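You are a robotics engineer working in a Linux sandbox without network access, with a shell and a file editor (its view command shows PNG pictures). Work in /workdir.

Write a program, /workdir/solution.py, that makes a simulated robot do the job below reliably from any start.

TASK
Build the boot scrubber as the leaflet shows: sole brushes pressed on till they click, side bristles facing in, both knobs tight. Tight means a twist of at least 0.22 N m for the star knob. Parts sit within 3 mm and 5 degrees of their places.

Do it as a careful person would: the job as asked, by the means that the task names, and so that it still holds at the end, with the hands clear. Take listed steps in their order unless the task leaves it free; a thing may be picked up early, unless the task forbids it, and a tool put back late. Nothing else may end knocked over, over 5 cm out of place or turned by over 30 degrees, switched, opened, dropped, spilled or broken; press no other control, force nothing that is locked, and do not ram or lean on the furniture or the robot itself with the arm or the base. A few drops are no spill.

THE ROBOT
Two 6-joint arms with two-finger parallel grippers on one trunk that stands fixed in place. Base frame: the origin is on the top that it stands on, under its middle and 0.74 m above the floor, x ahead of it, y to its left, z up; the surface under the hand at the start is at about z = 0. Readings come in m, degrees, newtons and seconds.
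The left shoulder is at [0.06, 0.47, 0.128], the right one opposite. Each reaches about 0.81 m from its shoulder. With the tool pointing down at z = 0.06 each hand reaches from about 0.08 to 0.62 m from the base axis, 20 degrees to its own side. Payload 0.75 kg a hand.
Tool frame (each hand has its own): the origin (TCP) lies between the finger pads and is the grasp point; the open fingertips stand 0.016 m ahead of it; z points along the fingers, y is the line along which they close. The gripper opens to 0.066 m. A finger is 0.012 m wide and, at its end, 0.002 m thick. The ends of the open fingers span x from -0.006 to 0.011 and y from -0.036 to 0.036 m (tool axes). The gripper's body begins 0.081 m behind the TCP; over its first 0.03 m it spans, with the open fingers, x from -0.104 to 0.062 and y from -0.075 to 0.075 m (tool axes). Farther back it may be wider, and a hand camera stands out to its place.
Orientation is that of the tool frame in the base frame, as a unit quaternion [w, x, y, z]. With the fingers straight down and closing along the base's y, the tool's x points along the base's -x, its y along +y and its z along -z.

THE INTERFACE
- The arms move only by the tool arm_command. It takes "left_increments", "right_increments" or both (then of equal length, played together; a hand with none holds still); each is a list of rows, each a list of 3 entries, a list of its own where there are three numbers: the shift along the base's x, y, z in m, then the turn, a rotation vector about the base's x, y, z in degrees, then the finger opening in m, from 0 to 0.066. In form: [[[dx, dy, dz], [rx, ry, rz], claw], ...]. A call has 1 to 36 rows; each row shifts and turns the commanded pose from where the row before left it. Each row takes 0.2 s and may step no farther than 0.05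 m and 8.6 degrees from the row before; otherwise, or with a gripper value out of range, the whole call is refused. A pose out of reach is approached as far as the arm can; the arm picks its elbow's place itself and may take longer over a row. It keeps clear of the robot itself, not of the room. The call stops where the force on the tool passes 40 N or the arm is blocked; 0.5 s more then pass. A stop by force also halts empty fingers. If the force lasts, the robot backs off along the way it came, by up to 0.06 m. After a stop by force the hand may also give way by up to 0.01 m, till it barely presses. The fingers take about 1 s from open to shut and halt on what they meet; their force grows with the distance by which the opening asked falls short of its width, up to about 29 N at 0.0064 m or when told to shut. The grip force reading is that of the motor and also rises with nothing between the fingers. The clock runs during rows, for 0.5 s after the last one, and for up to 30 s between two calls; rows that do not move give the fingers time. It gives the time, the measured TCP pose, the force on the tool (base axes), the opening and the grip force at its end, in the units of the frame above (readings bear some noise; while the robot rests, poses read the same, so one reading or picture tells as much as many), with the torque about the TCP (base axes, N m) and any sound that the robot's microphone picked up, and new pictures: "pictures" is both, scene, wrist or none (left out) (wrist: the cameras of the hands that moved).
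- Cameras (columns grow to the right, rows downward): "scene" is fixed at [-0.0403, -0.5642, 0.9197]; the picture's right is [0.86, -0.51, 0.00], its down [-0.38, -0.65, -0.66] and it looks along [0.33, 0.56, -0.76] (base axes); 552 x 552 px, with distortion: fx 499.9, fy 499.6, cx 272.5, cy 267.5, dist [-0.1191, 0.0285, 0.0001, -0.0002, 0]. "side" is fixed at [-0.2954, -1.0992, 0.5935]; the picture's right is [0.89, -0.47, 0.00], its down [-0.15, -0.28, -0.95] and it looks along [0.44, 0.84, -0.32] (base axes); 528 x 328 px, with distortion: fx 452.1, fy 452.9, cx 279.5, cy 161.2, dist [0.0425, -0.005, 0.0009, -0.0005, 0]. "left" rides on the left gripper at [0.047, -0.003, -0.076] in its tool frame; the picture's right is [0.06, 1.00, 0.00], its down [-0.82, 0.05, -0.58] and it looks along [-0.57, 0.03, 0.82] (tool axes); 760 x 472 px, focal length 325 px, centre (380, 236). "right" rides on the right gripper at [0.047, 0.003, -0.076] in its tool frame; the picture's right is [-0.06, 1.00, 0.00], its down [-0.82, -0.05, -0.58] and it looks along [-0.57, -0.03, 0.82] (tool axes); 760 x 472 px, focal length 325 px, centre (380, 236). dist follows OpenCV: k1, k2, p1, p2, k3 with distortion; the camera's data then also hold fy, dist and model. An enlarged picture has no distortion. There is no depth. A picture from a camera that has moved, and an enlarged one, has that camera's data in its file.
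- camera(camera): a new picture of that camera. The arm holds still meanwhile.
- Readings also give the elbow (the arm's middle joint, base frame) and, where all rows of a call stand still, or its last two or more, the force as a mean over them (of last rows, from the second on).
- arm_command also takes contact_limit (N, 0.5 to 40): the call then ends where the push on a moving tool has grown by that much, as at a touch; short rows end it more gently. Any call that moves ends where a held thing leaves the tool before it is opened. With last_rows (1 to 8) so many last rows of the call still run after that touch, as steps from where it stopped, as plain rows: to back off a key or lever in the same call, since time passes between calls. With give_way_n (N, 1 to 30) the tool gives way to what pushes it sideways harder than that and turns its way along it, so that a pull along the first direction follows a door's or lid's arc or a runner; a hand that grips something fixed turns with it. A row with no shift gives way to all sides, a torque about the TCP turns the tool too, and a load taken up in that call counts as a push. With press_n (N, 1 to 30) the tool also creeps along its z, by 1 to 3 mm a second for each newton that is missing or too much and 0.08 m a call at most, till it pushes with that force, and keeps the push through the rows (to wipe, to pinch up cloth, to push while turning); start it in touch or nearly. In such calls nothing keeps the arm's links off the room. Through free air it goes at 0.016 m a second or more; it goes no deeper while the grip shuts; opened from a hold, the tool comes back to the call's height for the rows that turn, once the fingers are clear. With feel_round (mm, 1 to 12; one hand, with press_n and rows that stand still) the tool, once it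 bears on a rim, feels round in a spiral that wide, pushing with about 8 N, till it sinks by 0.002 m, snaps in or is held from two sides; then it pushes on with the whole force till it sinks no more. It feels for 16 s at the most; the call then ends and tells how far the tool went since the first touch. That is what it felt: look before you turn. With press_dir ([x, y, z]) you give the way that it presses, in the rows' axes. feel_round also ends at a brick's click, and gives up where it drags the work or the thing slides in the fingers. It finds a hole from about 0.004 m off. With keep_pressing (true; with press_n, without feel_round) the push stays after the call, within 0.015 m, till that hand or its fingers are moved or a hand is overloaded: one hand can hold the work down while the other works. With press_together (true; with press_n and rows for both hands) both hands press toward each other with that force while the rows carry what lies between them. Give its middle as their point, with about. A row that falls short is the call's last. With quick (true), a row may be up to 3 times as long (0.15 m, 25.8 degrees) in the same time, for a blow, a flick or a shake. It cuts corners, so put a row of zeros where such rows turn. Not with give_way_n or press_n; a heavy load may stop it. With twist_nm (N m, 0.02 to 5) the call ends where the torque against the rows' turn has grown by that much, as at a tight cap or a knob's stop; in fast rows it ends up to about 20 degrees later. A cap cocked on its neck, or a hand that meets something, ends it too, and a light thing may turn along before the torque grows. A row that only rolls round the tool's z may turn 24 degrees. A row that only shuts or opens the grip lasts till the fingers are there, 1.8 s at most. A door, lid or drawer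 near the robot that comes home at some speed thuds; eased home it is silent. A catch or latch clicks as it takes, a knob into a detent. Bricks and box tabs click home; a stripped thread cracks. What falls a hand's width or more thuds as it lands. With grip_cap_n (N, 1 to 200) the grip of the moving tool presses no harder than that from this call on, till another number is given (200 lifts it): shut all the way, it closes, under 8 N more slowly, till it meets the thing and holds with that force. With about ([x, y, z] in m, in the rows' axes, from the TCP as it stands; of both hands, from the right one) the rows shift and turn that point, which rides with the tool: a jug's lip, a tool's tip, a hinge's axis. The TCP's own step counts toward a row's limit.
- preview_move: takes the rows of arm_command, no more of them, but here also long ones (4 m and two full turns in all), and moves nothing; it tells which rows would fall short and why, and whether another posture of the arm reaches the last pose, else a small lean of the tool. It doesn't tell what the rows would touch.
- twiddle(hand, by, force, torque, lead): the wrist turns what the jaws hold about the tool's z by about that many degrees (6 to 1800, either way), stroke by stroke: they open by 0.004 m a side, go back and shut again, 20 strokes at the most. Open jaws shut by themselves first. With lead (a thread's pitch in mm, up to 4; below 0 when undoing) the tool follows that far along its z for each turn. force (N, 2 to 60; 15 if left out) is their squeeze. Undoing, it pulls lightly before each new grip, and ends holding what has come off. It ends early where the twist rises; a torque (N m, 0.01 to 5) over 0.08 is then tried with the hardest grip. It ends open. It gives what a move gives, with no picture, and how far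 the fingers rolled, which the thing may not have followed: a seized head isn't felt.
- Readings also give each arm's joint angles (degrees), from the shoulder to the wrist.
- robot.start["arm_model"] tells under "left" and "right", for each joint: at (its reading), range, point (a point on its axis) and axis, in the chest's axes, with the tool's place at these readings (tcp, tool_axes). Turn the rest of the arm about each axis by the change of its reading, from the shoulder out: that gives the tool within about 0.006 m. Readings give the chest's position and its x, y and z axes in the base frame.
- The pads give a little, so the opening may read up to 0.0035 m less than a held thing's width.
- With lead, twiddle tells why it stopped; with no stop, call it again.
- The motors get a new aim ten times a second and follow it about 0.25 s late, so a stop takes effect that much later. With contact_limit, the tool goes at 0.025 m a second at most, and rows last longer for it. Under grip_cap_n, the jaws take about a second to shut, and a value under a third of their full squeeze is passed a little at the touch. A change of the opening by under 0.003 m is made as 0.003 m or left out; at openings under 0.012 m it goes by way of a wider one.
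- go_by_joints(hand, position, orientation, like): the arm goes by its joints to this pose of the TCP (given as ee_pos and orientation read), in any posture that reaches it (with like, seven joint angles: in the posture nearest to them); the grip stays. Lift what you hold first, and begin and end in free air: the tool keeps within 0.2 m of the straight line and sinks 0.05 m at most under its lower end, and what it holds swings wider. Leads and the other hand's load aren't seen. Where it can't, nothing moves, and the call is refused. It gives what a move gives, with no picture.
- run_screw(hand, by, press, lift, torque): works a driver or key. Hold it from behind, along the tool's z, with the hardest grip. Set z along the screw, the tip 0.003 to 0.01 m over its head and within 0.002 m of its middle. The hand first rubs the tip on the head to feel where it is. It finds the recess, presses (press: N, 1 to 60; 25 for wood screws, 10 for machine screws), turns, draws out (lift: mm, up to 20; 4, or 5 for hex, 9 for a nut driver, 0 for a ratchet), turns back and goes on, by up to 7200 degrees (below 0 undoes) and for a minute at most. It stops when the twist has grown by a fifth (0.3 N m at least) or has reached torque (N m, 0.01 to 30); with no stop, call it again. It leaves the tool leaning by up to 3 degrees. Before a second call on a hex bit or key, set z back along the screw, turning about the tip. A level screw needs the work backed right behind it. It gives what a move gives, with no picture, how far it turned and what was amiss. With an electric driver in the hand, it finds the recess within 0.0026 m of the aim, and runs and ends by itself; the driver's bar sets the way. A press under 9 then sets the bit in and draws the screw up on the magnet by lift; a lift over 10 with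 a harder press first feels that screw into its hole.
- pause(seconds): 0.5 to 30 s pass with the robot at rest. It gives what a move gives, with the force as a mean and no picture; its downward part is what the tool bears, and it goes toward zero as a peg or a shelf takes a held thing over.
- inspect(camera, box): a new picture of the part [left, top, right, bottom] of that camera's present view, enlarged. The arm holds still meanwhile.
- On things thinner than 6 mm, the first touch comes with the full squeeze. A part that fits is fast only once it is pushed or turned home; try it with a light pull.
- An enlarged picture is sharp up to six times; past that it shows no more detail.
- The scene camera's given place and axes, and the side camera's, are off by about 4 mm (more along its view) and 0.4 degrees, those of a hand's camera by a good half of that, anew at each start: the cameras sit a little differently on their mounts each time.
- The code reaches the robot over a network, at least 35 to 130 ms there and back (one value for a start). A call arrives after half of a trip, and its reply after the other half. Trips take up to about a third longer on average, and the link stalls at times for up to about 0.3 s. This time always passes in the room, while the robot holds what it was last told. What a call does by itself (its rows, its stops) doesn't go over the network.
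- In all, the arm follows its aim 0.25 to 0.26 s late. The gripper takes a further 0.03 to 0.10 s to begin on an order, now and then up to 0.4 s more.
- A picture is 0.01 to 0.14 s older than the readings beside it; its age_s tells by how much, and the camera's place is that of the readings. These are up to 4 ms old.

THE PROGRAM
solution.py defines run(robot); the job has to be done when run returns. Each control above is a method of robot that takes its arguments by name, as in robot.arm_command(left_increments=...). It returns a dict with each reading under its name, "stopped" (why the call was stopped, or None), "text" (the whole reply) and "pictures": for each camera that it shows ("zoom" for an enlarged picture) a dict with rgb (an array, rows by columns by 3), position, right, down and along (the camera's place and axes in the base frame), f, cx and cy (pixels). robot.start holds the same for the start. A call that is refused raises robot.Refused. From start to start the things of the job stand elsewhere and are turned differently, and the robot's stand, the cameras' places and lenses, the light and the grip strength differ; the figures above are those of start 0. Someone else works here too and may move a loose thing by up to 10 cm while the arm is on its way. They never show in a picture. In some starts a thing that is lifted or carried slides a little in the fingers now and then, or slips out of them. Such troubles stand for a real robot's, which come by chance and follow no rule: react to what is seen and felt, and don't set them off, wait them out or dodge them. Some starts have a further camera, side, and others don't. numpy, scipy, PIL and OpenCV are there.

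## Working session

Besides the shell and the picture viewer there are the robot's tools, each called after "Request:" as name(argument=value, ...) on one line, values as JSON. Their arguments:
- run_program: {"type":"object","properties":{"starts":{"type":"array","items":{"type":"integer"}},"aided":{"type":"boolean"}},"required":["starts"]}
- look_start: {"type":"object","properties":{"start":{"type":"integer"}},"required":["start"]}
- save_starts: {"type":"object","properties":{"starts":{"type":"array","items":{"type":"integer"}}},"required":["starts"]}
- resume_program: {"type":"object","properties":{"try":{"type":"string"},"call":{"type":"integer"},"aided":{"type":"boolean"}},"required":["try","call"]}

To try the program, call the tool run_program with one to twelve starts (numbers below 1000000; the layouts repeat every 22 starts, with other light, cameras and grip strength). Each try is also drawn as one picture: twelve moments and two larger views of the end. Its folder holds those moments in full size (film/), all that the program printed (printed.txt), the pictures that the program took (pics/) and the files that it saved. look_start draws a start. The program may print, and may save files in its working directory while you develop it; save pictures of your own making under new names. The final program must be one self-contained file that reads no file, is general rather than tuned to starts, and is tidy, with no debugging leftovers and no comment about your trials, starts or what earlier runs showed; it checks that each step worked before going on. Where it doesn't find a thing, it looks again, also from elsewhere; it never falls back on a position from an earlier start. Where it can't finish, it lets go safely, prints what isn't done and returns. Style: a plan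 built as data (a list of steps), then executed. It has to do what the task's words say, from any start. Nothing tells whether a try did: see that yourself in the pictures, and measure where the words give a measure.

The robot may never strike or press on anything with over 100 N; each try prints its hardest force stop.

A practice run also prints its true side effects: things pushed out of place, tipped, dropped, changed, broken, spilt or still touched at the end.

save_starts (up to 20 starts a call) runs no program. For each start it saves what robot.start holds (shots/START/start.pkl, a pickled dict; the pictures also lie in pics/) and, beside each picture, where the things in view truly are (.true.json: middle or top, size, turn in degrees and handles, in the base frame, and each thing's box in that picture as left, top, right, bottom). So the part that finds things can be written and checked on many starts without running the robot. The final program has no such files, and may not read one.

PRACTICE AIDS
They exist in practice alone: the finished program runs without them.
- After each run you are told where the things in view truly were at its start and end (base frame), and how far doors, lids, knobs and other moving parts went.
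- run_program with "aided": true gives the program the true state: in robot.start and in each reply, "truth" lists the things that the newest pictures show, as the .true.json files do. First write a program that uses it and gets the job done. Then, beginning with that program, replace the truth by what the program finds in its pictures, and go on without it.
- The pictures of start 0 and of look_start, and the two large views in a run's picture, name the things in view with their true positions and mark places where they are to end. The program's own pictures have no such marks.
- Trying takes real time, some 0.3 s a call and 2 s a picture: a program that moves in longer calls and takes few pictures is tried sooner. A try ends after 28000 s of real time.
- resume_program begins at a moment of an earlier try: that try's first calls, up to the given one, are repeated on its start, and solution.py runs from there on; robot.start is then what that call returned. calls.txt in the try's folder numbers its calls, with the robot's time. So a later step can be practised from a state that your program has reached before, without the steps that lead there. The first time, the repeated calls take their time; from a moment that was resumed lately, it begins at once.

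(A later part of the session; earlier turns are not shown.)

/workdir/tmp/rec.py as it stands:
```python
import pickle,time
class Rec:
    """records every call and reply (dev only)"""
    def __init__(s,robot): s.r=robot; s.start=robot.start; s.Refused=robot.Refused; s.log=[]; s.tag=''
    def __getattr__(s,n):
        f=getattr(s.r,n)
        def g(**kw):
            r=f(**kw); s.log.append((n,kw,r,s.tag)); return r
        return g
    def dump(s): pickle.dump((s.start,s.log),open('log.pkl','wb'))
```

```bash
cd /workdir; ls; ls src tmp runs; wc -l src/*.py tmp/*.py; cat src/a_geom.py src/b_vision.py
```

```text
pics
runs
shots
solution.py
src
start0
tmp
runs:
003_start2
004_start2
005_start2
006_start15
006_start17
006_start23
006_start3
006_start7
006_start9

src:
a_geom.py
b_vision.py
c_parts.py
d_kin.py
e_arm.py

tmp:
__pycache__
ba.py
cal.pkl
cams.pkl
colors.py
geo1.py
lay.py
lib.py
m1.png
m2.png
mont.py
mv.py
rec.py
t1.py
t2.py
t3.py
t4.py
t5.py
t6.py
t7.py
util.py
   63 src/a_geom.py
  263 src/b_vision.py
   24 src/c_parts.py
   46 src/d_kin.py
  122 src/e_arm.py
   38 tmp/ba.py
   22 tmp/colors.py
   23 tmp/geo1.py
   14 tmp/lay.py
   31 tmp/lib.py
   12 tmp/mont.py
   29 tmp/mv.py
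   10 tmp/rec.py
   12 tmp/t1.py
    8 tmp/t2.py
   27 tmp/t3.py
   20 tmp/t4.py
   36 tmp/t5.py
   16 tmp/t6.py
   16 tmp/t7.py
   18 tmp/util.py
  850 total
import copy

import cv2
import numpy as np
from scipy.optimize import least_squares
from scipy.spatial.transform import Rotation

MM = 0.001
X, Y, Z = np.eye(3)


# ---------------------------------------------------------------- poses (4 x 4 matrices)

def pose(position=(0, 0, 0), rotation=None):
    out = np.eye(4)
    out[:3, 3] = position
    if rotation is not None:
        out[:3, :3] = rotation
    return out


def shift(x=0.0, y=0.0, z=0.0):
    return pose((x, y, z))


def turn(axis, degrees):
    return pose(rotation=cv2.Rodrigues(np.asarray(axis, float) * np.radians(degrees))[0])


def inv(t):
    return pose(-t[:3, :3].T @ t[:3, 3], t[:3, :3].T)


def carry(t, points):
    return np.asarray(points) @ t[:3, :3].T + t[:3, 3]


def unit(v):
    return v / (np.linalg.norm(v, axis=-1, keepdims=True) + 1e-12)


def rotvec(rotation):
    return Rotation.from_matrix(rotation).as_rotvec()


def nudged(t, step):
    """The pose shifted by step[:3] and turned about its own origin by step[3:], in the outer axes."""
    return pose(t[:3, 3] + step[:3], cv2.Rodrigues(np.array(step[3:6], float))[0] @ t[:3, :3])


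def offset(a, b):
    """The step that takes pose b to pose a."""
    return np.r_[a[:3, 3] - b[:3, 3], rotvec(a[:3, :3] @ b[:3, :3].T)]


def apart(a, b):
    """Distance in m and angle in degrees between two poses."""
    step = offset(a, b)
    return np.linalg.norm(step[:3]), np.degrees(np.linalg.norm(step[3:]))


def heading(v):
    return np.degrees(np.arctan2(v[1], v[0]))


# ---------------------------------------------------------------- shapes

GREEN, WOOD, YELLOW, BLUE, BLACK, STEEL = range(6)
NOTHING = -1


class Solid:
    """A convex upright prism or cone stump, measured in mm; ragged is how far its outline strays."""

    def __init__(self, outline, low, high, paint, smooth=False, taper=1.0, ragged=0.2):
        outline = np.asarray(outline, float)
        n, middle = len(outline), outline.mean(0)
        foot = np.c_[outline, np.full(n, low)] * MM
        top = np.c_[middle + (outline - middle) * taper, np.full(n, high)] * MM
        sides = unit(np.cross(np.roll(foot, -1, 0) - foot, top - foot))
        self.normals = np.vstack([sides, -Z, Z])
        self.levels = np.r_[(sides * foot).sum(1), -low * MM, high * MM]
        self.corners, self.paint, self.ragged = np.vstack([foot, top]), paint, ragged * MM
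        self.edges = []
        for i in range(n):
            j = (i + 1) % n
            self.edges += [(foot[i], foot[j], i, n, True), (top[i], top[j], i, n + 1, True),
                           (foot[j], top[j], i, j, not smooth)]

    def holds(self, points):
        return (points @ self.normals.T <= self.levels).all(1)

    def entry(self, eye, rays):
        """How far along each ray the solid is entered, infinite where it is missed."""
        rate = rays @ self.normals.T
        reach = (self.levels - self.normals @ eye) / np.where(np.abs(rate) < 1e-12, 1e-12, rate)
        near, far = np.where(rate < 0, reach, -np.inf).max(1), np.where(rate >= 0, reach, np.inf).min(1)
        return np.where((near < far) & (near > 0), near, np.inf)


def block(xs, ys, zs, paint, **more):
    (x0, x1), (y0, y1) = sorted(xs), sorted(ys)
    return Solid([(x0, y0), (x1, y0), (x1, y1), (x0, y1)], *zs, paint, **more)


def rod(x, y, radius, zs, paint, sides=12, **more):
    angles = np.arange(sides) * 2 * np.pi / sides
    ring = np.c_[np.cos(angles), np.sin(angles)] * radius * 2 / (1 + np.cos(np.pi / sides))
    return Solid(ring + (x, y), *zs, paint, smooth=True, **more)


class Shape:
    """Solids that make up one thing, with points along all its edges."""

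    def __init__(self, solids, spacing=3.0):
        self.solids = solids
        self.corners = np.vstack([s.corners for s in solids])
        rows = []
        for index, solid in enumerate(solids):
            for a, b, left, right, sharp in solid.edges:
                count = max(1, int(np.linalg.norm(b - a) / (spacing * MM)))
                for share in (np.arange(count) + 0.5) / count:
                    rows.append(np.r_[a + share * (b - a), (b - a) / count, solid.normals[left],
                                      solid.normals[right], sharp, solid.paint, solid.ragged, index, left, right])
        rows = np.array(rows)
        points, left, right, paint = rows[:, :3], rows[:, 6:9], rows[:, 9:12], rows[:, 13]
        on_left, on_right, beyond = (self.paint_at(points + 0.1 * MM * unit(way))
                                     for way in (left - right, right - left, left + right))
        flush = ((on_left == paint) | (on_right == paint)) & (beyond == NOTHING)
        buried = (on_left != NOTHING) & (on_right != NOTHING)
        self.rows = rows = rows[~flush & ~buried]
        self.points, self.steps, self.left, self.right = (rows[:, i:i + 3] for i in (0, 3, 6, 9))
        self.sharp, self.paint, self.ragged = rows[:, 12] > 0, rows[:, 13].astype(int), rows[:, 14]

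    def paint_at(self, points):
        paint = np.full(len(points), NOTHING)
        for solid in self.solids:
            paint[solid.holds(points)] = solid.paint
        return paint


def cast(things, eye, rays):
    """Depth and paint of the first of the (shape, pose) pairs that each ray meets."""
    depth, paint = np.full(len(rays), np.inf), np.full(len(rays), NOTHING)
    for shape, place in things:
        own_eye, own_rays = carry(inv(place), eye), rays @ place[:3, :3]
        for solid in shape.solids:
            hit = solid.entry(own_eye, own_rays)
            paint[hit < depth] = solid.paint
            depth = np.minimum(depth, hit)
    return depth, paint


# ---------------------------------------------------------------- pictures

def ramp(value, low, high):
    return np.clip((value - low) / (high - low), 0, 1)


def table_colour(rgb):
    """The colour of the bare table top: the commonest bright, nearly grey one."""
    pixels = cv2.blur(rgb, (5, 5))[::4, ::4].reshape(-1, 3).astype(np.float32) + 4
    red, blue = np.log(pixels[:, 0] / pixels[:, 1]), np.log(pixels[:, 2] / pixels[:, 1])
    grey = pixels[(np.abs(red + 0.08) < 0.14) & (np.abs(blue + 0.08) < 0.1) & (pixels[:, 1] > 60)]
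    if len(grey) < 100:
        return np.array([140.0, 153.0, 140.0])
    return np.median(grey[grey[:, 1] >= np.percentile(grey[:, 1], 40)], axis=0)


class View:
    """A picture with its camera's pose, and for each pixel how well it suits each paint."""

    def __init__(self, picture, camera, white, blind=None, slack=(0.6, 0.15)):
        self.camera, self.rgb, self.slack = camera, picture["rgb"], slack
        self.f, self.centre = picture["f"], np.array([picture["cx"], picture["cy"]]) - 0.5
        self.size = np.array(self.rgb.shape[1::-1])
        self.blind = np.zeros(self.rgb.shape[:2], np.float32) if blind is None else blind
        light = (self.rgb.astype(np.float32) + 4) / np.float32(white)
        self.tone = cv2.GaussianBlur(light, (0, 0), 0.7)
        red, green, blue = cv2.split(np.log(cv2.GaussianBlur(light, (0, 0), 1.0)))
        a, b = red - green, blue - green
        hue, strength = np.degrees(np.arctan2(-b, a)) % 360, np.hypot(a, b)

        def hued(low, high, least):
            return ramp(hue, low - 4, low + 4) * ramp(hue, high + 4, high - 4) * ramp(strength, least / 2, least * 1.5)

        self.paints = [hued(130, 188, 0.2), hued(32, 68, 0.1), hued(70, 98, 0.32), hued(212, 275, 0.36),
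                       ramp(green, -0.55, -0.95) * ramp(strength, 0.42, 0.26),
                       ramp(strength, 0.32, 0.16) * ramp(green, -1.5, -1.0)]

    def seen_from(self, camera, slack=None):
        other = copy.copy(self)
        other.camera, other.slack = camera, slack or self.slack
        return other

    def project(self, points, camera=None):
        local = carry(inv(self.camera if camera is None else camera), points)
        return self.f * local[..., :2] / np.maximum(local[..., 2:], 1e-3) + self.centre

    def rays(self, pixels):
        flat = (np.asarray(pixels, float) - self.centre) / self.f
        return np.concatenate([flat, np.ones(flat.shape[:-1] + (1,))], -1) @ self.camera[:3, :3].T

    def on_level(self, pixels, height):
        rays, eye = self.rays(pixels), self.camera[:3, 3]
        return eye + rays * (height - eye[2]) / np.minimum(rays[..., 2:], -1e-3)

    def shows(self, pixels):
        inside = ((pixels > 2) & (pixels < self.size - 3)).all(-1)
        return inside & (pick(self.blind, pixels) < 0.5)


def pick(image, pixels):
    """The image's values at these pixels."""
    flat = np.asarray(pixels, np.float32).reshape(-1, 2)
    padded = np.vstack([flat, np.zeros((-len(flat) % 512 + 512, 2), np.float32)]).reshape(-1, 512, 2)
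    values = cv2.remap(image, padded, None, cv2.INTER_LINEAR, borderMode=cv2.BORDER_REPLICATE)
    return values.reshape((-1,) + image.shape[2:])[:len(flat)].reshape(pixels.shape[:-1] + image.shape[2:])


# ---------------------------------------------------------------- fitting shapes to pictures

class Edges:
    """The edges of a shape that a view should show, each with the likeliest edges found across it."""

    def __init__(self, view, shape, place, others=(), reach=8):
        self.view, eye = view, view.camera[:3, 3]
        to_eye = carry(inv(place), eye) - shape.points
        left, right = (shape.left * to_eye).sum(1) > 0, (shape.right * to_eye).sum(1) > 0
        index = np.flatnonzero((left ^ right) | (left & right & shape.sharp))
        points = carry(place, shape.points[index])
        pixels = view.project(points)
        depth = (points - eye) @ view.camera[:3, 2]
        along = view.project(carry(place, shape.points[index] + shape.steps[index])) - pixels
        normals = unit(along) @ [[0, 1], [-1, 0]]
        outward = shape.points[index] + 0.5 * MM * unit(shape.left[index] + shape.right[index])
        normals *= np.sign(((view.project(carry(place, outward)) - pixels) * normals).sum(1))[:, None]
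        keep = view.shows(pixels) & view.shows(pixels + 3 * normals) & view.shows(pixels - 3 * normals) & (depth > 0.01)
        index, pixels, depth, normals, along = (v[keep] for v in (index, pixels, depth, normals, along))
        things = [(shape, place), *others]
        sight = cast(things, eye, view.rays(pixels))[0]
        inner, outer = (cast(things, eye, view.rays(pixels + side * normals))[1] for side in (-1.0, 1.0))
        keep = (sight > depth - 0.5 * MM) & (inner == shape.paint[index])
        self.index, self.pixels, self.normals, self.inner, self.outer = (
            v[keep] for v in (index, pixels, normals, inner, outer))
        self.points, self.ragged = shape.points[self.index], shape.ragged[self.index] * view.f / depth[keep]
        self.share = np.minimum(1.0, np.linalg.norm(along[keep], axis=1) / 6)
        self.search(reach)

    def search(self, reach, most=3, band=4):
        view, count = self.view, len(self.index)
        self.found, self.score = np.zeros((count, most)), np.zeros((count, most))
        if not count:
            return
        places = np.arange(-reach - band, reach + band + 1)
        lines = self.pixels[:, None] + places[:, None] * self.normals[:, None]
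        side = (self.normals @ [[0, 1], [-1, 0]])[:, None]
        tone = sum(pick(view.tone, lines + k * side) for k in (-2, -1, 0, 1, 2)) / 5
        slope = np.linalg.norm(np.gradient(tone, axis=1), axis=2)
        contrast = slope / (tone.mean(2) + 0.25)
        suits = np.zeros(slope.shape)
        for paint in np.unique(self.inner):
            suits[self.inner == paint] = pick(view.paints[paint], lines[self.inner == paint])
        total, k = np.cumsum(suits, axis=1), np.arange(band + 1, len(places) - band)
        inside, outside = (total[:, k - 2] - total[:, k - band - 1]) / (band - 1), (total[:, k + band] - total[:, k + 1]) / (band - 1)
        alike = (self.inner == self.outer)[:, None]
        gate = np.where(alike, 0.5 * np.minimum(inside, outside), np.maximum(inside - outside, 0.25 * inside))
        peak = (slope[:, k] >= slope[:, k - 1]) & (slope[:, k] > slope[:, k + 1])
        score = peak * gate * ramp(contrast[:, k], 0.015, 0.09) * view.shows(lines[:, k])
        bend = slope[:, k - 1] - 2 * slope[:, k] + slope[:, k + 1]
        exact = places[k] + (slope[:, k - 1] - slope[:, k + 1]) / (2 * np.minimum(bend, -1e-9)) * peak
        best = np.argsort(-score, axis=1)[:, :most]
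        self.found, self.score = np.take_along_axis(exact, best, 1), np.take_along_axis(score, best, 1)

    def moved(self, place, camera=None):
        """How far each edge point has moved across its edge, in pixels, with the thing and camera at these poses."""
        return ((self.view.project(carry(place, self.points), camera) - self.pixels) * self.normals).sum(1)

    def slopes(self, place, camera):
        """How those distances grow with small steps of the thing (six columns) and of the camera (six more)."""
        points = carry(place, self.points)
        local = carry(inv(camera), points)
        flat = (self.normals * local[:, :2]).sum(1) / local[:, 2]
        way = (np.c_[self.normals, -flat] * self.view.f / local[:, 2:]) @ camera[:3, :3].T
        return np.c_[way, np.cross(points - place[:3, 3], way), -way, -np.cross(points - camera[:3, 3], way)]

    def pull(self, moved, blur):
        """Each point's distance from the edge that it probably belongs to, its weight, and how well it matches."""
        spread = np.hypot(blur, self.ragged)[:, None]
        gap = self.found - moved[:, None]
        like = self.score * np.exp(-0.5 * (gap / spread) ** 2)
        match = like.sum(1)
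        return (like * gap).sum(1) / (match + 1e-9), self.share * match / (match + 0.1) / spread[:, 0] ** 2, match


class Fit:
    """The pose of a shape that best suits some views, each of whose cameras may be off by its slack."""

    def __init__(self, shape, guess, views, doubt, others=(), reaches=(16, 8, 4)):
        self.place, self.cameras = guess, [v.camera for v in views]
        firmness = np.concatenate([spread(*doubt)] + [spread(*v.slack) for v in views]) ** -2
        for reach in reaches:
            self.edges = [Edges(v.seen_from(c), shape, self.place, others, reach) for v, c in zip(views, self.cameras)]
            for blur in np.geomspace(reach / 2, max(reach / 8, 0.6), 5):
                away = np.concatenate([offset(self.place, guess)] +
                                      [offset(c, v.camera) for c, v in zip(self.cameras, views)])
                normal, drive, self.matches = np.diag(firmness), -firmness * away, []
                for k, (edges, camera) in enumerate(zip(self.edges, self.cameras)):
                    gap, weight, match = edges.pull(edges.moved(self.place, camera), blur)
                    weight = weight * (np.where(edges.inner == edges.outer, 0.1, 1.0) if reach > 10 else 1.0)
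                    slopes, own = edges.slopes(self.place, camera), np.r_[0:6, 6 * k + 6:6 * k + 12]
                    normal[np.ix_(own, own)] += slopes.T @ (weight[:, None] * slopes)
                    drive[own] += slopes.T @ (weight * gap)
                    self.matches.append(match > 0.1)
                step = np.linalg.solve(normal, drive).reshape(-1, 6)
                self.place = nudged(self.place, step[0])
                self.cameras = [nudged(c, s) for c, s in zip(self.cameras, step[1:])]
        self.covariance = np.linalg.inv(normal)[:6, :6]
        shares = np.concatenate([e.share for e in self.edges])
        self.support = shares @ np.concatenate(self.matches)
        self.quality = self.support / (shares.sum() + 5)


def spread(mm, degrees):
    """Six standard deviations from one or three in mm and one or three in degrees."""
    return np.r_[np.broadcast_to(mm, 3) * MM, np.radians(np.broadcast_to(degrees, 3))]
```

```bash
cd /workdir; cat src/c_parts.py src/d_kin.py src/e_arm.py; cat solution.py
```

```text
# ---------------------------------------------------------------- the kit, in mm

PLATE_TOP, PIN_TOP, POST_TOP, PEDESTAL_TOP, STUD_TOP = 7.0, 19.0, 41.5, 58.0, 122.0
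ROW_Y, PIN_GAP, STUD_X, SLOT_Y = 18.0, 50.0, 100.0, -88.0


def frame_shape():
    solids = [block((-129.7, 129.7), (-104.8, 104.8), (1.5, PLATE_TOP), GREEN)]
    for s in (-1, 1):
        solids += [block((s * 89.7, s * 111.4), (ROW_Y - 29.7, ROW_Y + 29.7), (PLATE_TOP, PEDESTAL_TOP), GREEN),
                   block((s * 111.4, s * 116.3), (ROW_Y - 29.7, ROW_Y + 29.7), (PLATE_TOP, 75.7), GREEN),
                   block((s * 80.3, s * 97.7), (SLOT_Y - 8.8, SLOT_Y - 3.15), (PLATE_TOP, POST_TOP), GREEN),
                   block((s * 80.3, s * 97.7), (SLOT_Y + 3.15, SLOT_Y + 8.8), (PLATE_TOP, POST_TOP), GREEN),
                   block((s * 91.2, s * 97.7), (SLOT_Y - 3.15, SLOT_Y + 3.15), (PLATE_TOP, POST_TOP), GREEN),
                   rod(s * STUD_X, ROW_Y, 4, (106.5, 120.5), STEEL),
                   rod(s * STUD_X, ROW_Y, 4, (120.5, STUD_TOP), STEEL, taper=0.7)]
        solids += [rod(x, ROW_Y + s * PIN_GAP, 3.6, (PIN_TOP - 2, PIN_TOP), STEEL, taper=0.7, ragged=0.4)
                   for x in (-PIN_GAP, 0, PIN_GAP)]
    return Shape(solids)


FRAME = frame_shape()


# ---------------------------------------------------------------- the arms' kinematics

UPPER_ARM, FOREARM, HAND = np.array([0.06, 0.0, 0.3]), 0.3, 0.2
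JOINT_LOW, JOINT_HIGH = np.array([-175, -104, 2, -175, -105, -175]), np.array([175, 70, 178, 175, 126, 175])
DOWN = turn(Y, 180)


class Linkage:
    """Waist, shoulder, elbow, forearm roll, wrist pitch and wrist roll of one arm, in degrees."""

    def __init__(self, shoulder):
        self.shoulder = np.array(shoulder, float)
        self.mirror = -np.sign(shoulder[1])

    def links(self, q):
        """Poses of the upper arm, the forearm and the tool."""
        upper = pose(self.shoulder) @ turn(Z, self.mirror * q[0]) @ turn(Y, q[1])
        fore = upper @ pose(UPPER_ARM) @ turn(Y, q[2] - 90)
        wrist = fore @ shift(FOREARM) @ turn(X, self.mirror * q[3]) @ turn(Y, q[4])
        return upper, fore, wrist @ shift(HAND) @ turn(X, self.mirror * q[5]) @ turn(Y, 90)

    def tool(self, q):
        return self.links(q)[2]

    def joints(self, tool, near=None):
        """The joint angles for a pose of the tool, nearest to those given; None where it is out of reach."""
        x, y, z = tool[:3, 3] - HAND * tool[:3, 2] - self.shoulder
        out, length = np.hypot(x, y), np.linalg.norm(UPPER_ARM)
        bend = (out ** 2 + z ** 2 - length ** 2 - FOREARM ** 2) / (2 * length * FOREARM)
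        if abs(bend) > 1:
            return None
        bend, crank = np.arccos(bend), np.arctan2(UPPER_ARM[0], UPPER_ARM[2])
        lean = np.arctan2(out, z) - np.arctan2(FOREARM * np.sin(bend), length + FOREARM * np.cos(bend))
        q = np.degrees([self.mirror * np.arctan2(y, x), lean - crank, bend + crank])
        m = (turn(Z, self.mirror * q[0]) @ turn(Y, q[1] + q[2] - 90)).T[:3, :3] @ (tool @ turn(Y, -90))[:3, :3]
        options = []
        for s in (1, -1):
            wrist = np.degrees([self.mirror * np.arctan2(s * m[1, 0], -s * m[2, 0]), s * np.arccos(np.clip(m[0, 0], -1, 1)),
                                self.mirror * np.arctan2(s * m[0, 1], s * m[0, 2])])
            options.append(np.r_[q, wrist])
        if near is None:
            return options[0]
        options = [near + (o - near + 180) % 360 - 180 for o in options]
        return min(options, key=lambda o: np.abs(o - near).sum())


# ---------------------------------------------------------------- one arm

WIDE = 0.066
PLAY = np.array([0.4, 0.8, 0.45, 0.5, 0.2, 0.3])


class Setback(Exception):
    """A move or a check went wrong; the step may be tried afresh."""


def camera_pose(picture):
    axes = np.stack([picture["right"], picture["down"], picture["along"]], 1)
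    return pose(picture["position"], Rotation.from_matrix(axes).as_matrix())


def between(a, b, share):
    return nudged(a, share * offset(b, a))


class Arm:
    """Moves one arm by its true pose: the readings are put right by the calibration, the joints' play is taken up."""

    def __init__(self, robot, side):
        self.robot, self.side = robot, side
        model = robot.start["arm_model"][side]
        self.linkage = Linkage(np.add(robot.start["chest position"], model["point"][1]))
        self.zeros, self.mount = np.zeros(6), np.eye(4)
        self.play, self.lag, self.claw = PLAY.copy(), np.zeros(6), WIDE
        self.absorb(robot.start)
        picture = robot.start["pictures"][side]
        self.lens, self.white = inv(self.reading) @ camera_pose(picture), table_colour(picture["rgb"])
        self.focal, self.centre = picture["f"], np.array([picture["cx"], picture["cy"]]) - 0.5
        self.sightings, self.slack = [], (10.0, 3.0)

    def absorb(self, reply):
        def read(name):
            return reply[f"{self.side}_{name}"]
        w, x, y, z = read("orientation")
        self.reading = pose(read("ee_pos"), Rotation.from_quat([x, y, z, w]).as_matrix())
        self.q = np.delete(read("joint angles"), 2)
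        exact = self.linkage.joints(self.reading, self.q)
        if exact is not None and np.abs(exact - self.q).max() < 0.5:
            self.q = exact
        self.opening, self.force, self.reply = read("opening"), np.array(read("ft_force")), reply
        return reply

    def truly(self, q, reading, zeros=None):
        """The true pose of something on the hand, from its pose as read."""
        return self.linkage.tool(q + (self.zeros if zeros is None else zeros)) @ inv(self.linkage.tool(q)) @ reading

    @property
    def tool(self):
        return self.truly(self.q, self.reading)

    @property
    def joints(self):
        return self.q + self.zeros

    def calibrate(self, landmark, fixed):
        """Solves for the joints' zeros and the camera's seat from the sightings; gives the landmark's pose."""
        doubts = np.r_[[3.0] * 6, spread(3.0, 0.3), spread((30, 30, 0.5), (0.1, 0.1, 5)) * (0.01 if fixed else 1)]

        def misses(x):
            x = x * doubts
            place, mount = nudged(landmark, x[12:]), nudged(np.eye(4), x[6:12])
            out = [weight @ offset(self.truly(q, camera, x[:6]) @ mount @ seen, place) for q, camera, seen, weight in self.sightings]
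            return np.r_[np.concatenate(out), x / doubts]

        x = least_squares(misses, np.zeros(18), loss="soft_l1", f_scale=2.0).x
        self.misses = misses(x)[:-18].reshape(-1, 6)
        x = x * doubts
        self.zeros, self.mount = x[:6], nudged(np.eye(4), x[6:12])
        return nudged(landmark, x[12:])

    def line(self, target, start=None, pace=0.03):
        """Joint angles along the straight way to a pose, or None where that leaves the arm's range."""
        q = self.joints if start is None else start
        origin, way = self.linkage.tool(q), []
        distance, angle = apart(target, origin)
        count = int(max(distance / pace, angle / min(7.0, pace * 400))) + 1
        for k in range(1, count + 1):
            q = self.linkage.joints(between(origin, target, k / count), q)
            if q is None or (q < JOINT_LOW + 2).any() or (q > JOINT_HIGH - 2).any():
                return None
            way.append(q)
        return way

    def follow(self, way, claw=None, rest=1, **options):
        """Runs through true joint angles, one row each."""
        self.claw = self.claw if claw is None else claw
        for first in range(0, len(way), 30):
            part = [q - self.zeros for q in way[first:first + 30]]
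            before, old_lag = self.q, self.lag.copy()
            last, lag, aim, rows = before, old_lag, self.linkage.tool(before + old_lag), []
            for q in part:
                lag = np.where(np.abs(q - last) > 0.05, np.sign(q - last) * self.play, lag)
                last = np.where(np.abs(q - last) > 0.05, q, last)
                step = offset(self.linkage.tool(last + lag), aim)
                aim = nudged(aim, step)
                count = int(max(np.linalg.norm(step[:3]) / 0.049, np.degrees(np.linalg.norm(step[3:])) / 8.5)) + 1
                rows += [[(step[:3] / count).tolist(), np.degrees(step[3:] / count).tolist(), self.claw]] * count
            rows += [[[0, 0, 0], [0, 0, 0], self.claw]] * rest
            for start in range(0, len(rows), 36):
                reply = self.absorb(self.robot.arm_command(**{f"{self.side}_increments": rows[start:start + 36]}, **options))
                if reply["stopped"]:
                    self.lag = np.zeros(6)
                    return reply
            self.lag = np.clip(last + lag - self.q, -self.play, self.play)
        return reply

    def go(self, target, pace=0.03, **options):
        way = self.line(target, pace=pace)
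        if way is None:
            raise Setback("a pose is out of reach")
        return self.follow(way, **options)

    def picture(self, box=None):
        if box is None:
            return self.robot.camera(camera=self.side)["pictures"][self.side]
        return self.robot.inspect(camera=self.side, box=[int(v) for v in box])["pictures"]["zoom"]
import sys; sys.path.insert(0,'/workdir/tmp')
from mv import *
from rec import Rec
def safe(arm,q):
    u,f,t=arm.linkage.links(q)
    return carry(u,[0,0,.3])[1]<0.545 and (q>JOINT_LOW+4).all() and (q<JOINT_HIGH-4).all()
def jway(arm,q):
    q0=arm.joints; n=int(max(np.abs(q-q0).max()/6.5,apart(arm.linkage.tool(q),arm.tool)[0]/.035))+2
    return [q0+(q-q0)*k/n for k in range(1,n+1)]
def run(robot):
    t0=time.time()
    fr=[t for t in robot.start['truth'] if t['name']=='scrubber frame'][0]; c=np.array(fr['centre'])*[1,1,0]
    robot=Rec(robot)
    L,R=Arm(robot,'left'),Arm(robot,'right')
    for arm,views in ((L,[(-50,75,.3),(0,80,.28),(50,80,.27),(90,82,.27),(-20,88,.25),(-90,78,.27),(-140,75,.28),(-200,80,.27),(-110,88,.24),(-60,50,.3),(-30,55,.28),(-90,55,.3)]),
                      (R,[(65,50,.33),(30,55,.3),(100,55,.3),(70,65,.3),(0,60,.3),(130,60,.3),(60,35,.33),(80,42,.28)])):
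        for az,el,d in views:
            q=arm.linkage.joints(lookat(c,az,el,d,(380,130)))
            if q is None or not safe(arm,q) or arm.linkage.tool(q)[2,3]<.16: print('skip',arm.side,az,el); continue
            robot.tag='cal'; r=arm.follow(jway(arm,q),pictures='wrist'); print(arm.side,az,el,(q-arm.q).round(2),r['stopped'])
        if arm is L:
            for k,p in enumerate([(0,0,.17),(.01,0,.165),(0,.02,.16),(.003,.02,.16),(.003,.017,.16)]):
                T=pose(c+p)@turn(Z,-60)@DOWN; robot.tag='settle'
                for i in range(6):
                    arm.go(T,pace=.02,rest=2); e=offset(arm.tool,T); print(k,i,(e[:3]*1e3).round(1),np.degrees(e[3:]).round(2),(arm.linkage.joints(T)-arm.q).round(2))
            arm.follow(jway(arm,arm.linkage.joints(shift(.33,.38,.25)@DOWN)))
    robot.dump(); print('real',time.time()-t0,robot.log[-1][2]['time'])
```

```bash
cd /workdir/tmp; cat util.py lib.py mv.py rec.py ba.py t3.py mont.py lay.py
```

```text
import json, cv2, numpy as np, glob, pickle
from scipy.spatial.transform import Rotation as Rot
from scipy.optimize import least_squares
np.set_printoptions(precision=4,suppress=True,linewidth=170)
def load(f):
    f=f[:-4] if f.endswith('.png') else f
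    p=json.load(open(f+'.json'))
    for k in ('position','right','down','along','dist'):
        if k in p: p[k]=np.array(p[k],float)
    p['rgb']=cv2.imread(f+'.png')[...,::-1].copy()
    return p
def truth(s):
    T={}
    for f in sorted(glob.glob(f'/workdir/shots/{s%22}/pics/*.true.json')+glob.glob(f'/workdir/shots/{s%22+22}/pics/*.true.json')):
        for t in json.load(open(f))['things']: T[(t['name'],tuple(t['centre']))]=t
    return list(T.values())
def camR(p): return np.stack([p['right'],p['down'],p['along']],1)
def save(f,rgb): cv2.imwrite(f,np.ascontiguousarray(rgb[...,::-1]))
import sys,glob; sys.path.insert(0,'/workdir/tmp')
from util import *
for _f in sorted(glob.glob('/workdir/src/*.py')): exec(compile(open(_f).read(),_f,'exec'))
def campose(p):
    return pose(p['position'],Rotation.from_matrix(camR(p)).as_matrix())
def draw(view,things,edges=None,scale=1,img=None,col=(255,0,255)):
    im=cv2.resize(view.rgb,None,fx=scale,fy=scale,interpolation=cv2.INTER_CUBIC) if img is None else img
    for i,(sh,pl) in enumerate(things):
        e=Edges(view,sh,pl,[t for j,t in enumerate(things) if j!=i],reach=3)
        m=e.pull(np.zeros(len(e.index)),1.0)[2]
        for p,mm in zip(e.pixels,m): cv2.circle(im,tuple((((p+.5)*scale-.5)*16).astype(int).tolist()),14,col if mm>.1 else (255,255,0),-1,cv2.LINE_AA,4)
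    return im
def tile(ims,cols):
    h=max(i.shape[0] for i in ims); w=max(i.shape[1] for i in ims); rows=(len(ims)+cols-1)//cols
    M=np.zeros((rows*h,cols*w,3),np.uint8)
    for k,i in enumerate(ims): M[(k//cols)*h:(k//cols)*h+i.shape[0],(k%cols)*w:(k%cols)*w+i.shape[1]]=i
    return M
def fitcam(v,things,reaches=(40,20,10,5,4)):
    for reach in reaches:
        es=[Edges(v,sh,pl,[t for j,t in enumerate(things) if j!=i],reach=reach) for i,(sh,pl) in enumerate(things)]
        cam=v.camera
        for blur in np.geomspace(reach/2,max(reach/8,0.6),6):
            mv=lambda c: np.concatenate([e.moved(pl,c) for e,(sh,pl) in zip(es,things)])
            m=mv(cam); J=np.stack([(mv(nudged(cam,1e-5*d))-m)/1e-5 for d in np.eye(6)],1)
            pl_=[e.pull(e.moved(pl,cam),blur) for e,(sh,pl) in zip(es,things)]
            g=np.concatenate([p[0] for p in pl_]); w=np.concatenate([p[1] for p in pl_])
            if reach>10: w=w*np.concatenate([e.inner!=e.outer for e in es])
            H=J.T@(w[:,None]*J)+np.diag([1/.01**2]*3+[1/.05**2]*3)
            cam=nudged(cam,np.linalg.solve(H,J.T@(w*g)))
        v.camera=cam
    return np.mean(np.concatenate([p[2] for p in pl_])>.1),np.linalg.inv(H)
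from lib import *
import pickle,time
def R_of(q): return Rot.from_quat([q[1],q[2],q[3],q[0]]).as_matrix()
DOWN=turn(Y,180)
class Mover:
    def __init__(s,robot):
        s.robot=robot; s.log=[]; s.last=robot.start
        s.cmd={h:s.read(h) for h in('left','right')}; s.claw={'left':.066,'right':.066}
    def read(s,h): return pose(s.last[h+'_ee_pos'],R_of(s.last[h+'_orientation']))
    def note(s,tag,r):
        s.last={**s.last,**r}; s.log.append((tag,r,{h:c.copy() for h,c in s.cmd.items()})); return r
    def go(s,h,T,tag='',claw=None,step=0.035,extra=0,**kw):
        if claw is not None: s.claw[h]=claw
        o=offset(T,s.cmd[h]); n=int(max(1,np.ceil(np.linalg.norm(o[:3])/step),np.ceil(np.degrees(np.linalg.norm(o[3:]))/8)))
        rows=[[list(o[:3]/n),list(np.degrees(o[3:])/n),s.claw[h]]]*n+[[[0,0,0],[0,0,0],s.claw[h]]]*extra
        r=s.robot.arm_command(**{h+'_increments':rows},**kw); s.cmd[h]=T; s.note(tag,r)
        e=offset(s.read(h),T)
        print(tag,'t',r['time'],'err',(e[:3]*1000).round(1),np.degrees(e[3:]).round(1),'F',r[h+'_ft_force'],'open',r[h+'_opening'],r[h+'_grasp_force'],r['stopped'] or '',[l for l in r['text'].split('\n') if ':' not in l or 'sound' in l or 'hear' in l])
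        return r
    def zoom(s,cam,box,tag='zoom'):
        return s.note(tag,s.robot.inspect(camera=cam,box=[int(b) for b in box]))
    def dump(s): pickle.dump((s.robot.start,s.log),open('log.pkl','wb'))
def lookat(target,az,elev,dist,px=(380,130)):
    """tool pose whose camera sees target at pixel row px from azimuth az (direction of view), elev below horizon"""
    ang=np.degrees(np.arctan((px[1]-236)/325.3))+34.9   # angle of that ray from tool z
    T=turn(Z,az)@turn(Y,-(90-elev-ang))@DOWN
    d=np.array([np.cos(np.radians(az))*np.cos(np.radians(elev)),np.sin(np.radians(az))*np.cos(np.radians(elev)),-np.sin(np.radians(elev))])
    T[:3,3]=np.array(target)-dist*d-T[:3,:3]@[0.047,0,-0.076]
    return T
import pickle,time
class Rec:
    """records every call and reply (dev only)"""
    def __init__(s,robot): s.r=robot; s.start=robot.start; s.Refused=robot.Refused; s.log=[]; s.tag=''
    def __getattr__(s,n):
        f=getattr(s.r,n)
        def g(**kw):
            r=f(**kw); s.log.append((n,kw,r,s.tag)); return r
        return g
    def dump(s): pickle.dump((s.start,s.log),open('log.pkl','wb'))
from lib import *
fs=sorted(glob.glob('/workdir/runs/004_start2/pics/*left.png'))[1:]
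st=np.stack([cv2.imread(f).astype(float).mean(2) for f in fs]); BL=cv2.dilate(((st.max(0)<75)).astype(np.uint8),np.ones((7,7))).astype(np.float32)
def blind_for(p,B=BL):
    k=p['f']/325.3; M=np.array([[k,0,p['cx']-.5-k*379.5],[0,k,p['cy']-.5-k*235.5]])
    return cv2.warpAffine(B,M,p['rgb'].shape[1::-1])
def edge_ids(sh):
    ids=[]
    for r in sh.rows:
        so=sh.solids[int(r[15])]
        for k,e in enumerate(so.edges):
            if e[2]==r[16] and e[3]==r[17]:
                ids.append((int(r[15]),k,(r[:3]-e[0])@(e[1]-e[0])/((e[1]-e[0])@(e[1]-e[0])))); break
    return ids
def pts(solids,ids): return np.array([solids[i].edges[k][0]*(1-t)+solids[i].edges[k][1]*t for i,k,t in ids])
def bundle(make,P,free,views,place,rounds=((8,3),(6,1.5),(4,1),(3,.7),(3,.7)),others=(),spacing=3):
    """views: list of groups (views sharing one camera)"""
    for reach,blur in rounds:
        sh=Shape(make(P),spacing); ids=edge_ids(sh); p0=pts(make(P),ids)
        dP=np.stack([(pts(make({**P,k:P[k]+.01}),ids)-p0)/.01 for k in free],-1)
        n=len(free); N=n+6*len(views); H=np.diag([1/3**2]*n+([1/.01**2]*3+[1/.05**2]*3)*len(views)); b=np.zeros(N); ms=[]
        for gi,grp in enumerate(views):
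          for v in grp:
            z=v.f/325 if v.f<2500 else 2
            e=Edges(v,sh,place,others,reach=int(reach*z**.5+.5))
            if len(e.index)==0: continue
            g,w,m=e.pull(np.zeros(len(e.index)),blur*z**.5); ms.append(np.mean(m>.1))
            J=np.zeros((len(g),N))
            J[:,n+6*gi:n+6*gi+6]=np.stack([e.moved(place,nudged(v.camera,1e-5*d))/1e-5 for d in np.eye(6)],1)
            for k in range(n): J[:,k]=((v.project(carry(place,e.points+.01*dP[e.index,:,k]))-e.pixels)*e.normals).sum(1)/.01
            H+=J.T@(w[:,None]*J); b+=J.T@(w*g)
        d=np.linalg.solve(H,b)*1.3
        for k,key in enumerate(free): P[key]+=d[k]
        for gi,grp in enumerate(views):
            for v in grp: v.camera=nudged(v.camera,d[n+6*gi:n+6*gi+6])
    sd=np.sqrt(np.diag(np.linalg.inv(H)))
    print('match',np.round(np.mean(ms),2),' '.join('%s=%.2f(%.2f)'%(k,P[k],sd[i]) for i,k in enumerate(free)))
    return Shape(make(P),spacing)
from ba import *
F=shift(0.318,0.105,0)@turn(Z,-92)
P=dict(hx=130,hy=105,z0=2,z1=8,pi=89,po=111,wo=116,y0=-10,y1=50,pz=56,wz=74,si=78,sm=90.5,so=96,a=-94,b=-88,c=-82,d=-76,sz=44,sx=100,sy=20,sr=4,s0=106,s1=120.5,s2=122,px=50,py0=-30,py1=70,pr=4,pa=16.5,pb=18)
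def make(P):
    g=type('o',(),P)
    solids=[block((-g.hx,g.hx),(-g.hy,g.hy),(g.z0,g.z1),GREEN)]
    for s in (-1,1):
        solids+=[block((s*g.pi,s*g.po),(g.y0,g.y1),(g.z1,g.pz),GREEN),block((s*g.po,s*g.wo),(g.y0,g.y1),(g.z1,g.wz),GREEN),
          block((s*g.si,s*g.so),(g.a,g.b),(g.z1,g.sz),GREEN),block((s*g.si,s*g.so),(g.c,g.d),(g.z1,g.sz),GREEN),block((s*g.sm,s*g.so),(g.b,g.c),(g.z1,g.sz),GREEN),
          rod(s*g.sx,g.sy,g.sr,(g.s0,g.s1),STEEL),rod(s*g.sx,g.sy,g.sr,(g.s1,g.s2),STEEL,taper=.7)]
    for x in (-g.px,0,g.px):
        for y in (g.py0,g.py1): solids+=[rod(x,y,g.pr,(g.pa,g.pb),STEEL,taper=.7)]
    return solids
views=[]
s,log=pickle.load(open('/workdir/runs/005_start2/log.pkl','rb'))
sh=Shape(make(P))
for i in range(0,22,2):
    p=log[i][1]['pictures']['left']; z=log[i+1][1]['pictures']['zoom']; w=table_colour(p['rgb'])
    v=View(p,campose(p),w,BL); v.camera=nudged(v.camera,np.r_[5e-3,-6e-3,0,np.radians([3.1,-1.2,-.7])]); q,_=fitcam(v,[(sh,F)]); 
    views.append([v,View(z,v.camera,w,blind_for(z))])
for f in fs:
    p=load(f); v=View(p,campose(p),table_colour(p['rgb']),BL); v.camera=nudged(v.camera,np.r_[5e-3,-6e-3,0,np.radians([3.1,-1.2,-.7])]); fitcam(v,[(sh,F)]); views.append([v])
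p=load('/workdir/runs/003_start2/pics/006_zoom'); v=View(p,campose(p),table_colour(p['rgb'])); fitcam(v,[(sh,F)]); views.append([v])
free=[k for k in P if k not in ('hx','s2')]
for it in range(3): sh=bundle(make,P,free,views,F)
save('m1.png',tile([draw(v,[(sh,F)],scale=k) for v,k in [(views[-1][0],1.37),(views[3][1],1),(views[1][1],1),(views[-2][0],1)]],2))
pickle.dump([(g[0].camera,) for g in views],open('cams.pkl','wb'))
import sys, cv2, numpy as np
def mont(files, out, cols=3, scale=1.0):
    ims=[cv2.imread(f) for f in files]
    h=max(i.shape[0] for i in ims); w=max(i.shape[1] for i in ims)
    rows=(len(ims)+cols-1)//cols
    M=np.zeros((rows*h,cols*w,3),np.uint8)
    for k,i in enumerate(ims):
        M[(k//cols)*h:(k//cols)*h+i.shape[0],(k%cols)*w:(k%cols)*w+i.shape[1]]=i
    if scale!=1: M=cv2.resize(M,None,fx=scale,fy=scale,interpolation=cv2.INTER_AREA if scale<1 else cv2.INTER_CUBIC)
    cv2.imwrite(out,M)
if __name__=='__main__':
    mont(sys.argv[4:],sys.argv[1],int(sys.argv[2]),float(sys.argv[3]))
import json,glob,sys
names=set()
for s in map(int,sys.argv[1:]):
    T={}
    for f in sorted(glob.glob(f'shots/{s}/pics/*.true.json')):
        for t in json.load(open(f))['things']:
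            T[(t['name'],tuple(t['centre']))]=t
    print('--- start',s, 'side' if glob.glob(f'shots/{s}/pics/*side.png') else '')
    for k in sorted(T):
        t=T[k]
        if any(w in t['name'] for w in ('brush','knob','mud','frame','holder','stand','leaflet','board')):
            print('  %-18s'%t['name'],t['centre'],'yaw',t['yaw'],'tilt',t['tilt'],t['foot_top_z'], t['size'] if s==0 else '')
        else: names.add(t['name'])
print(names)
```

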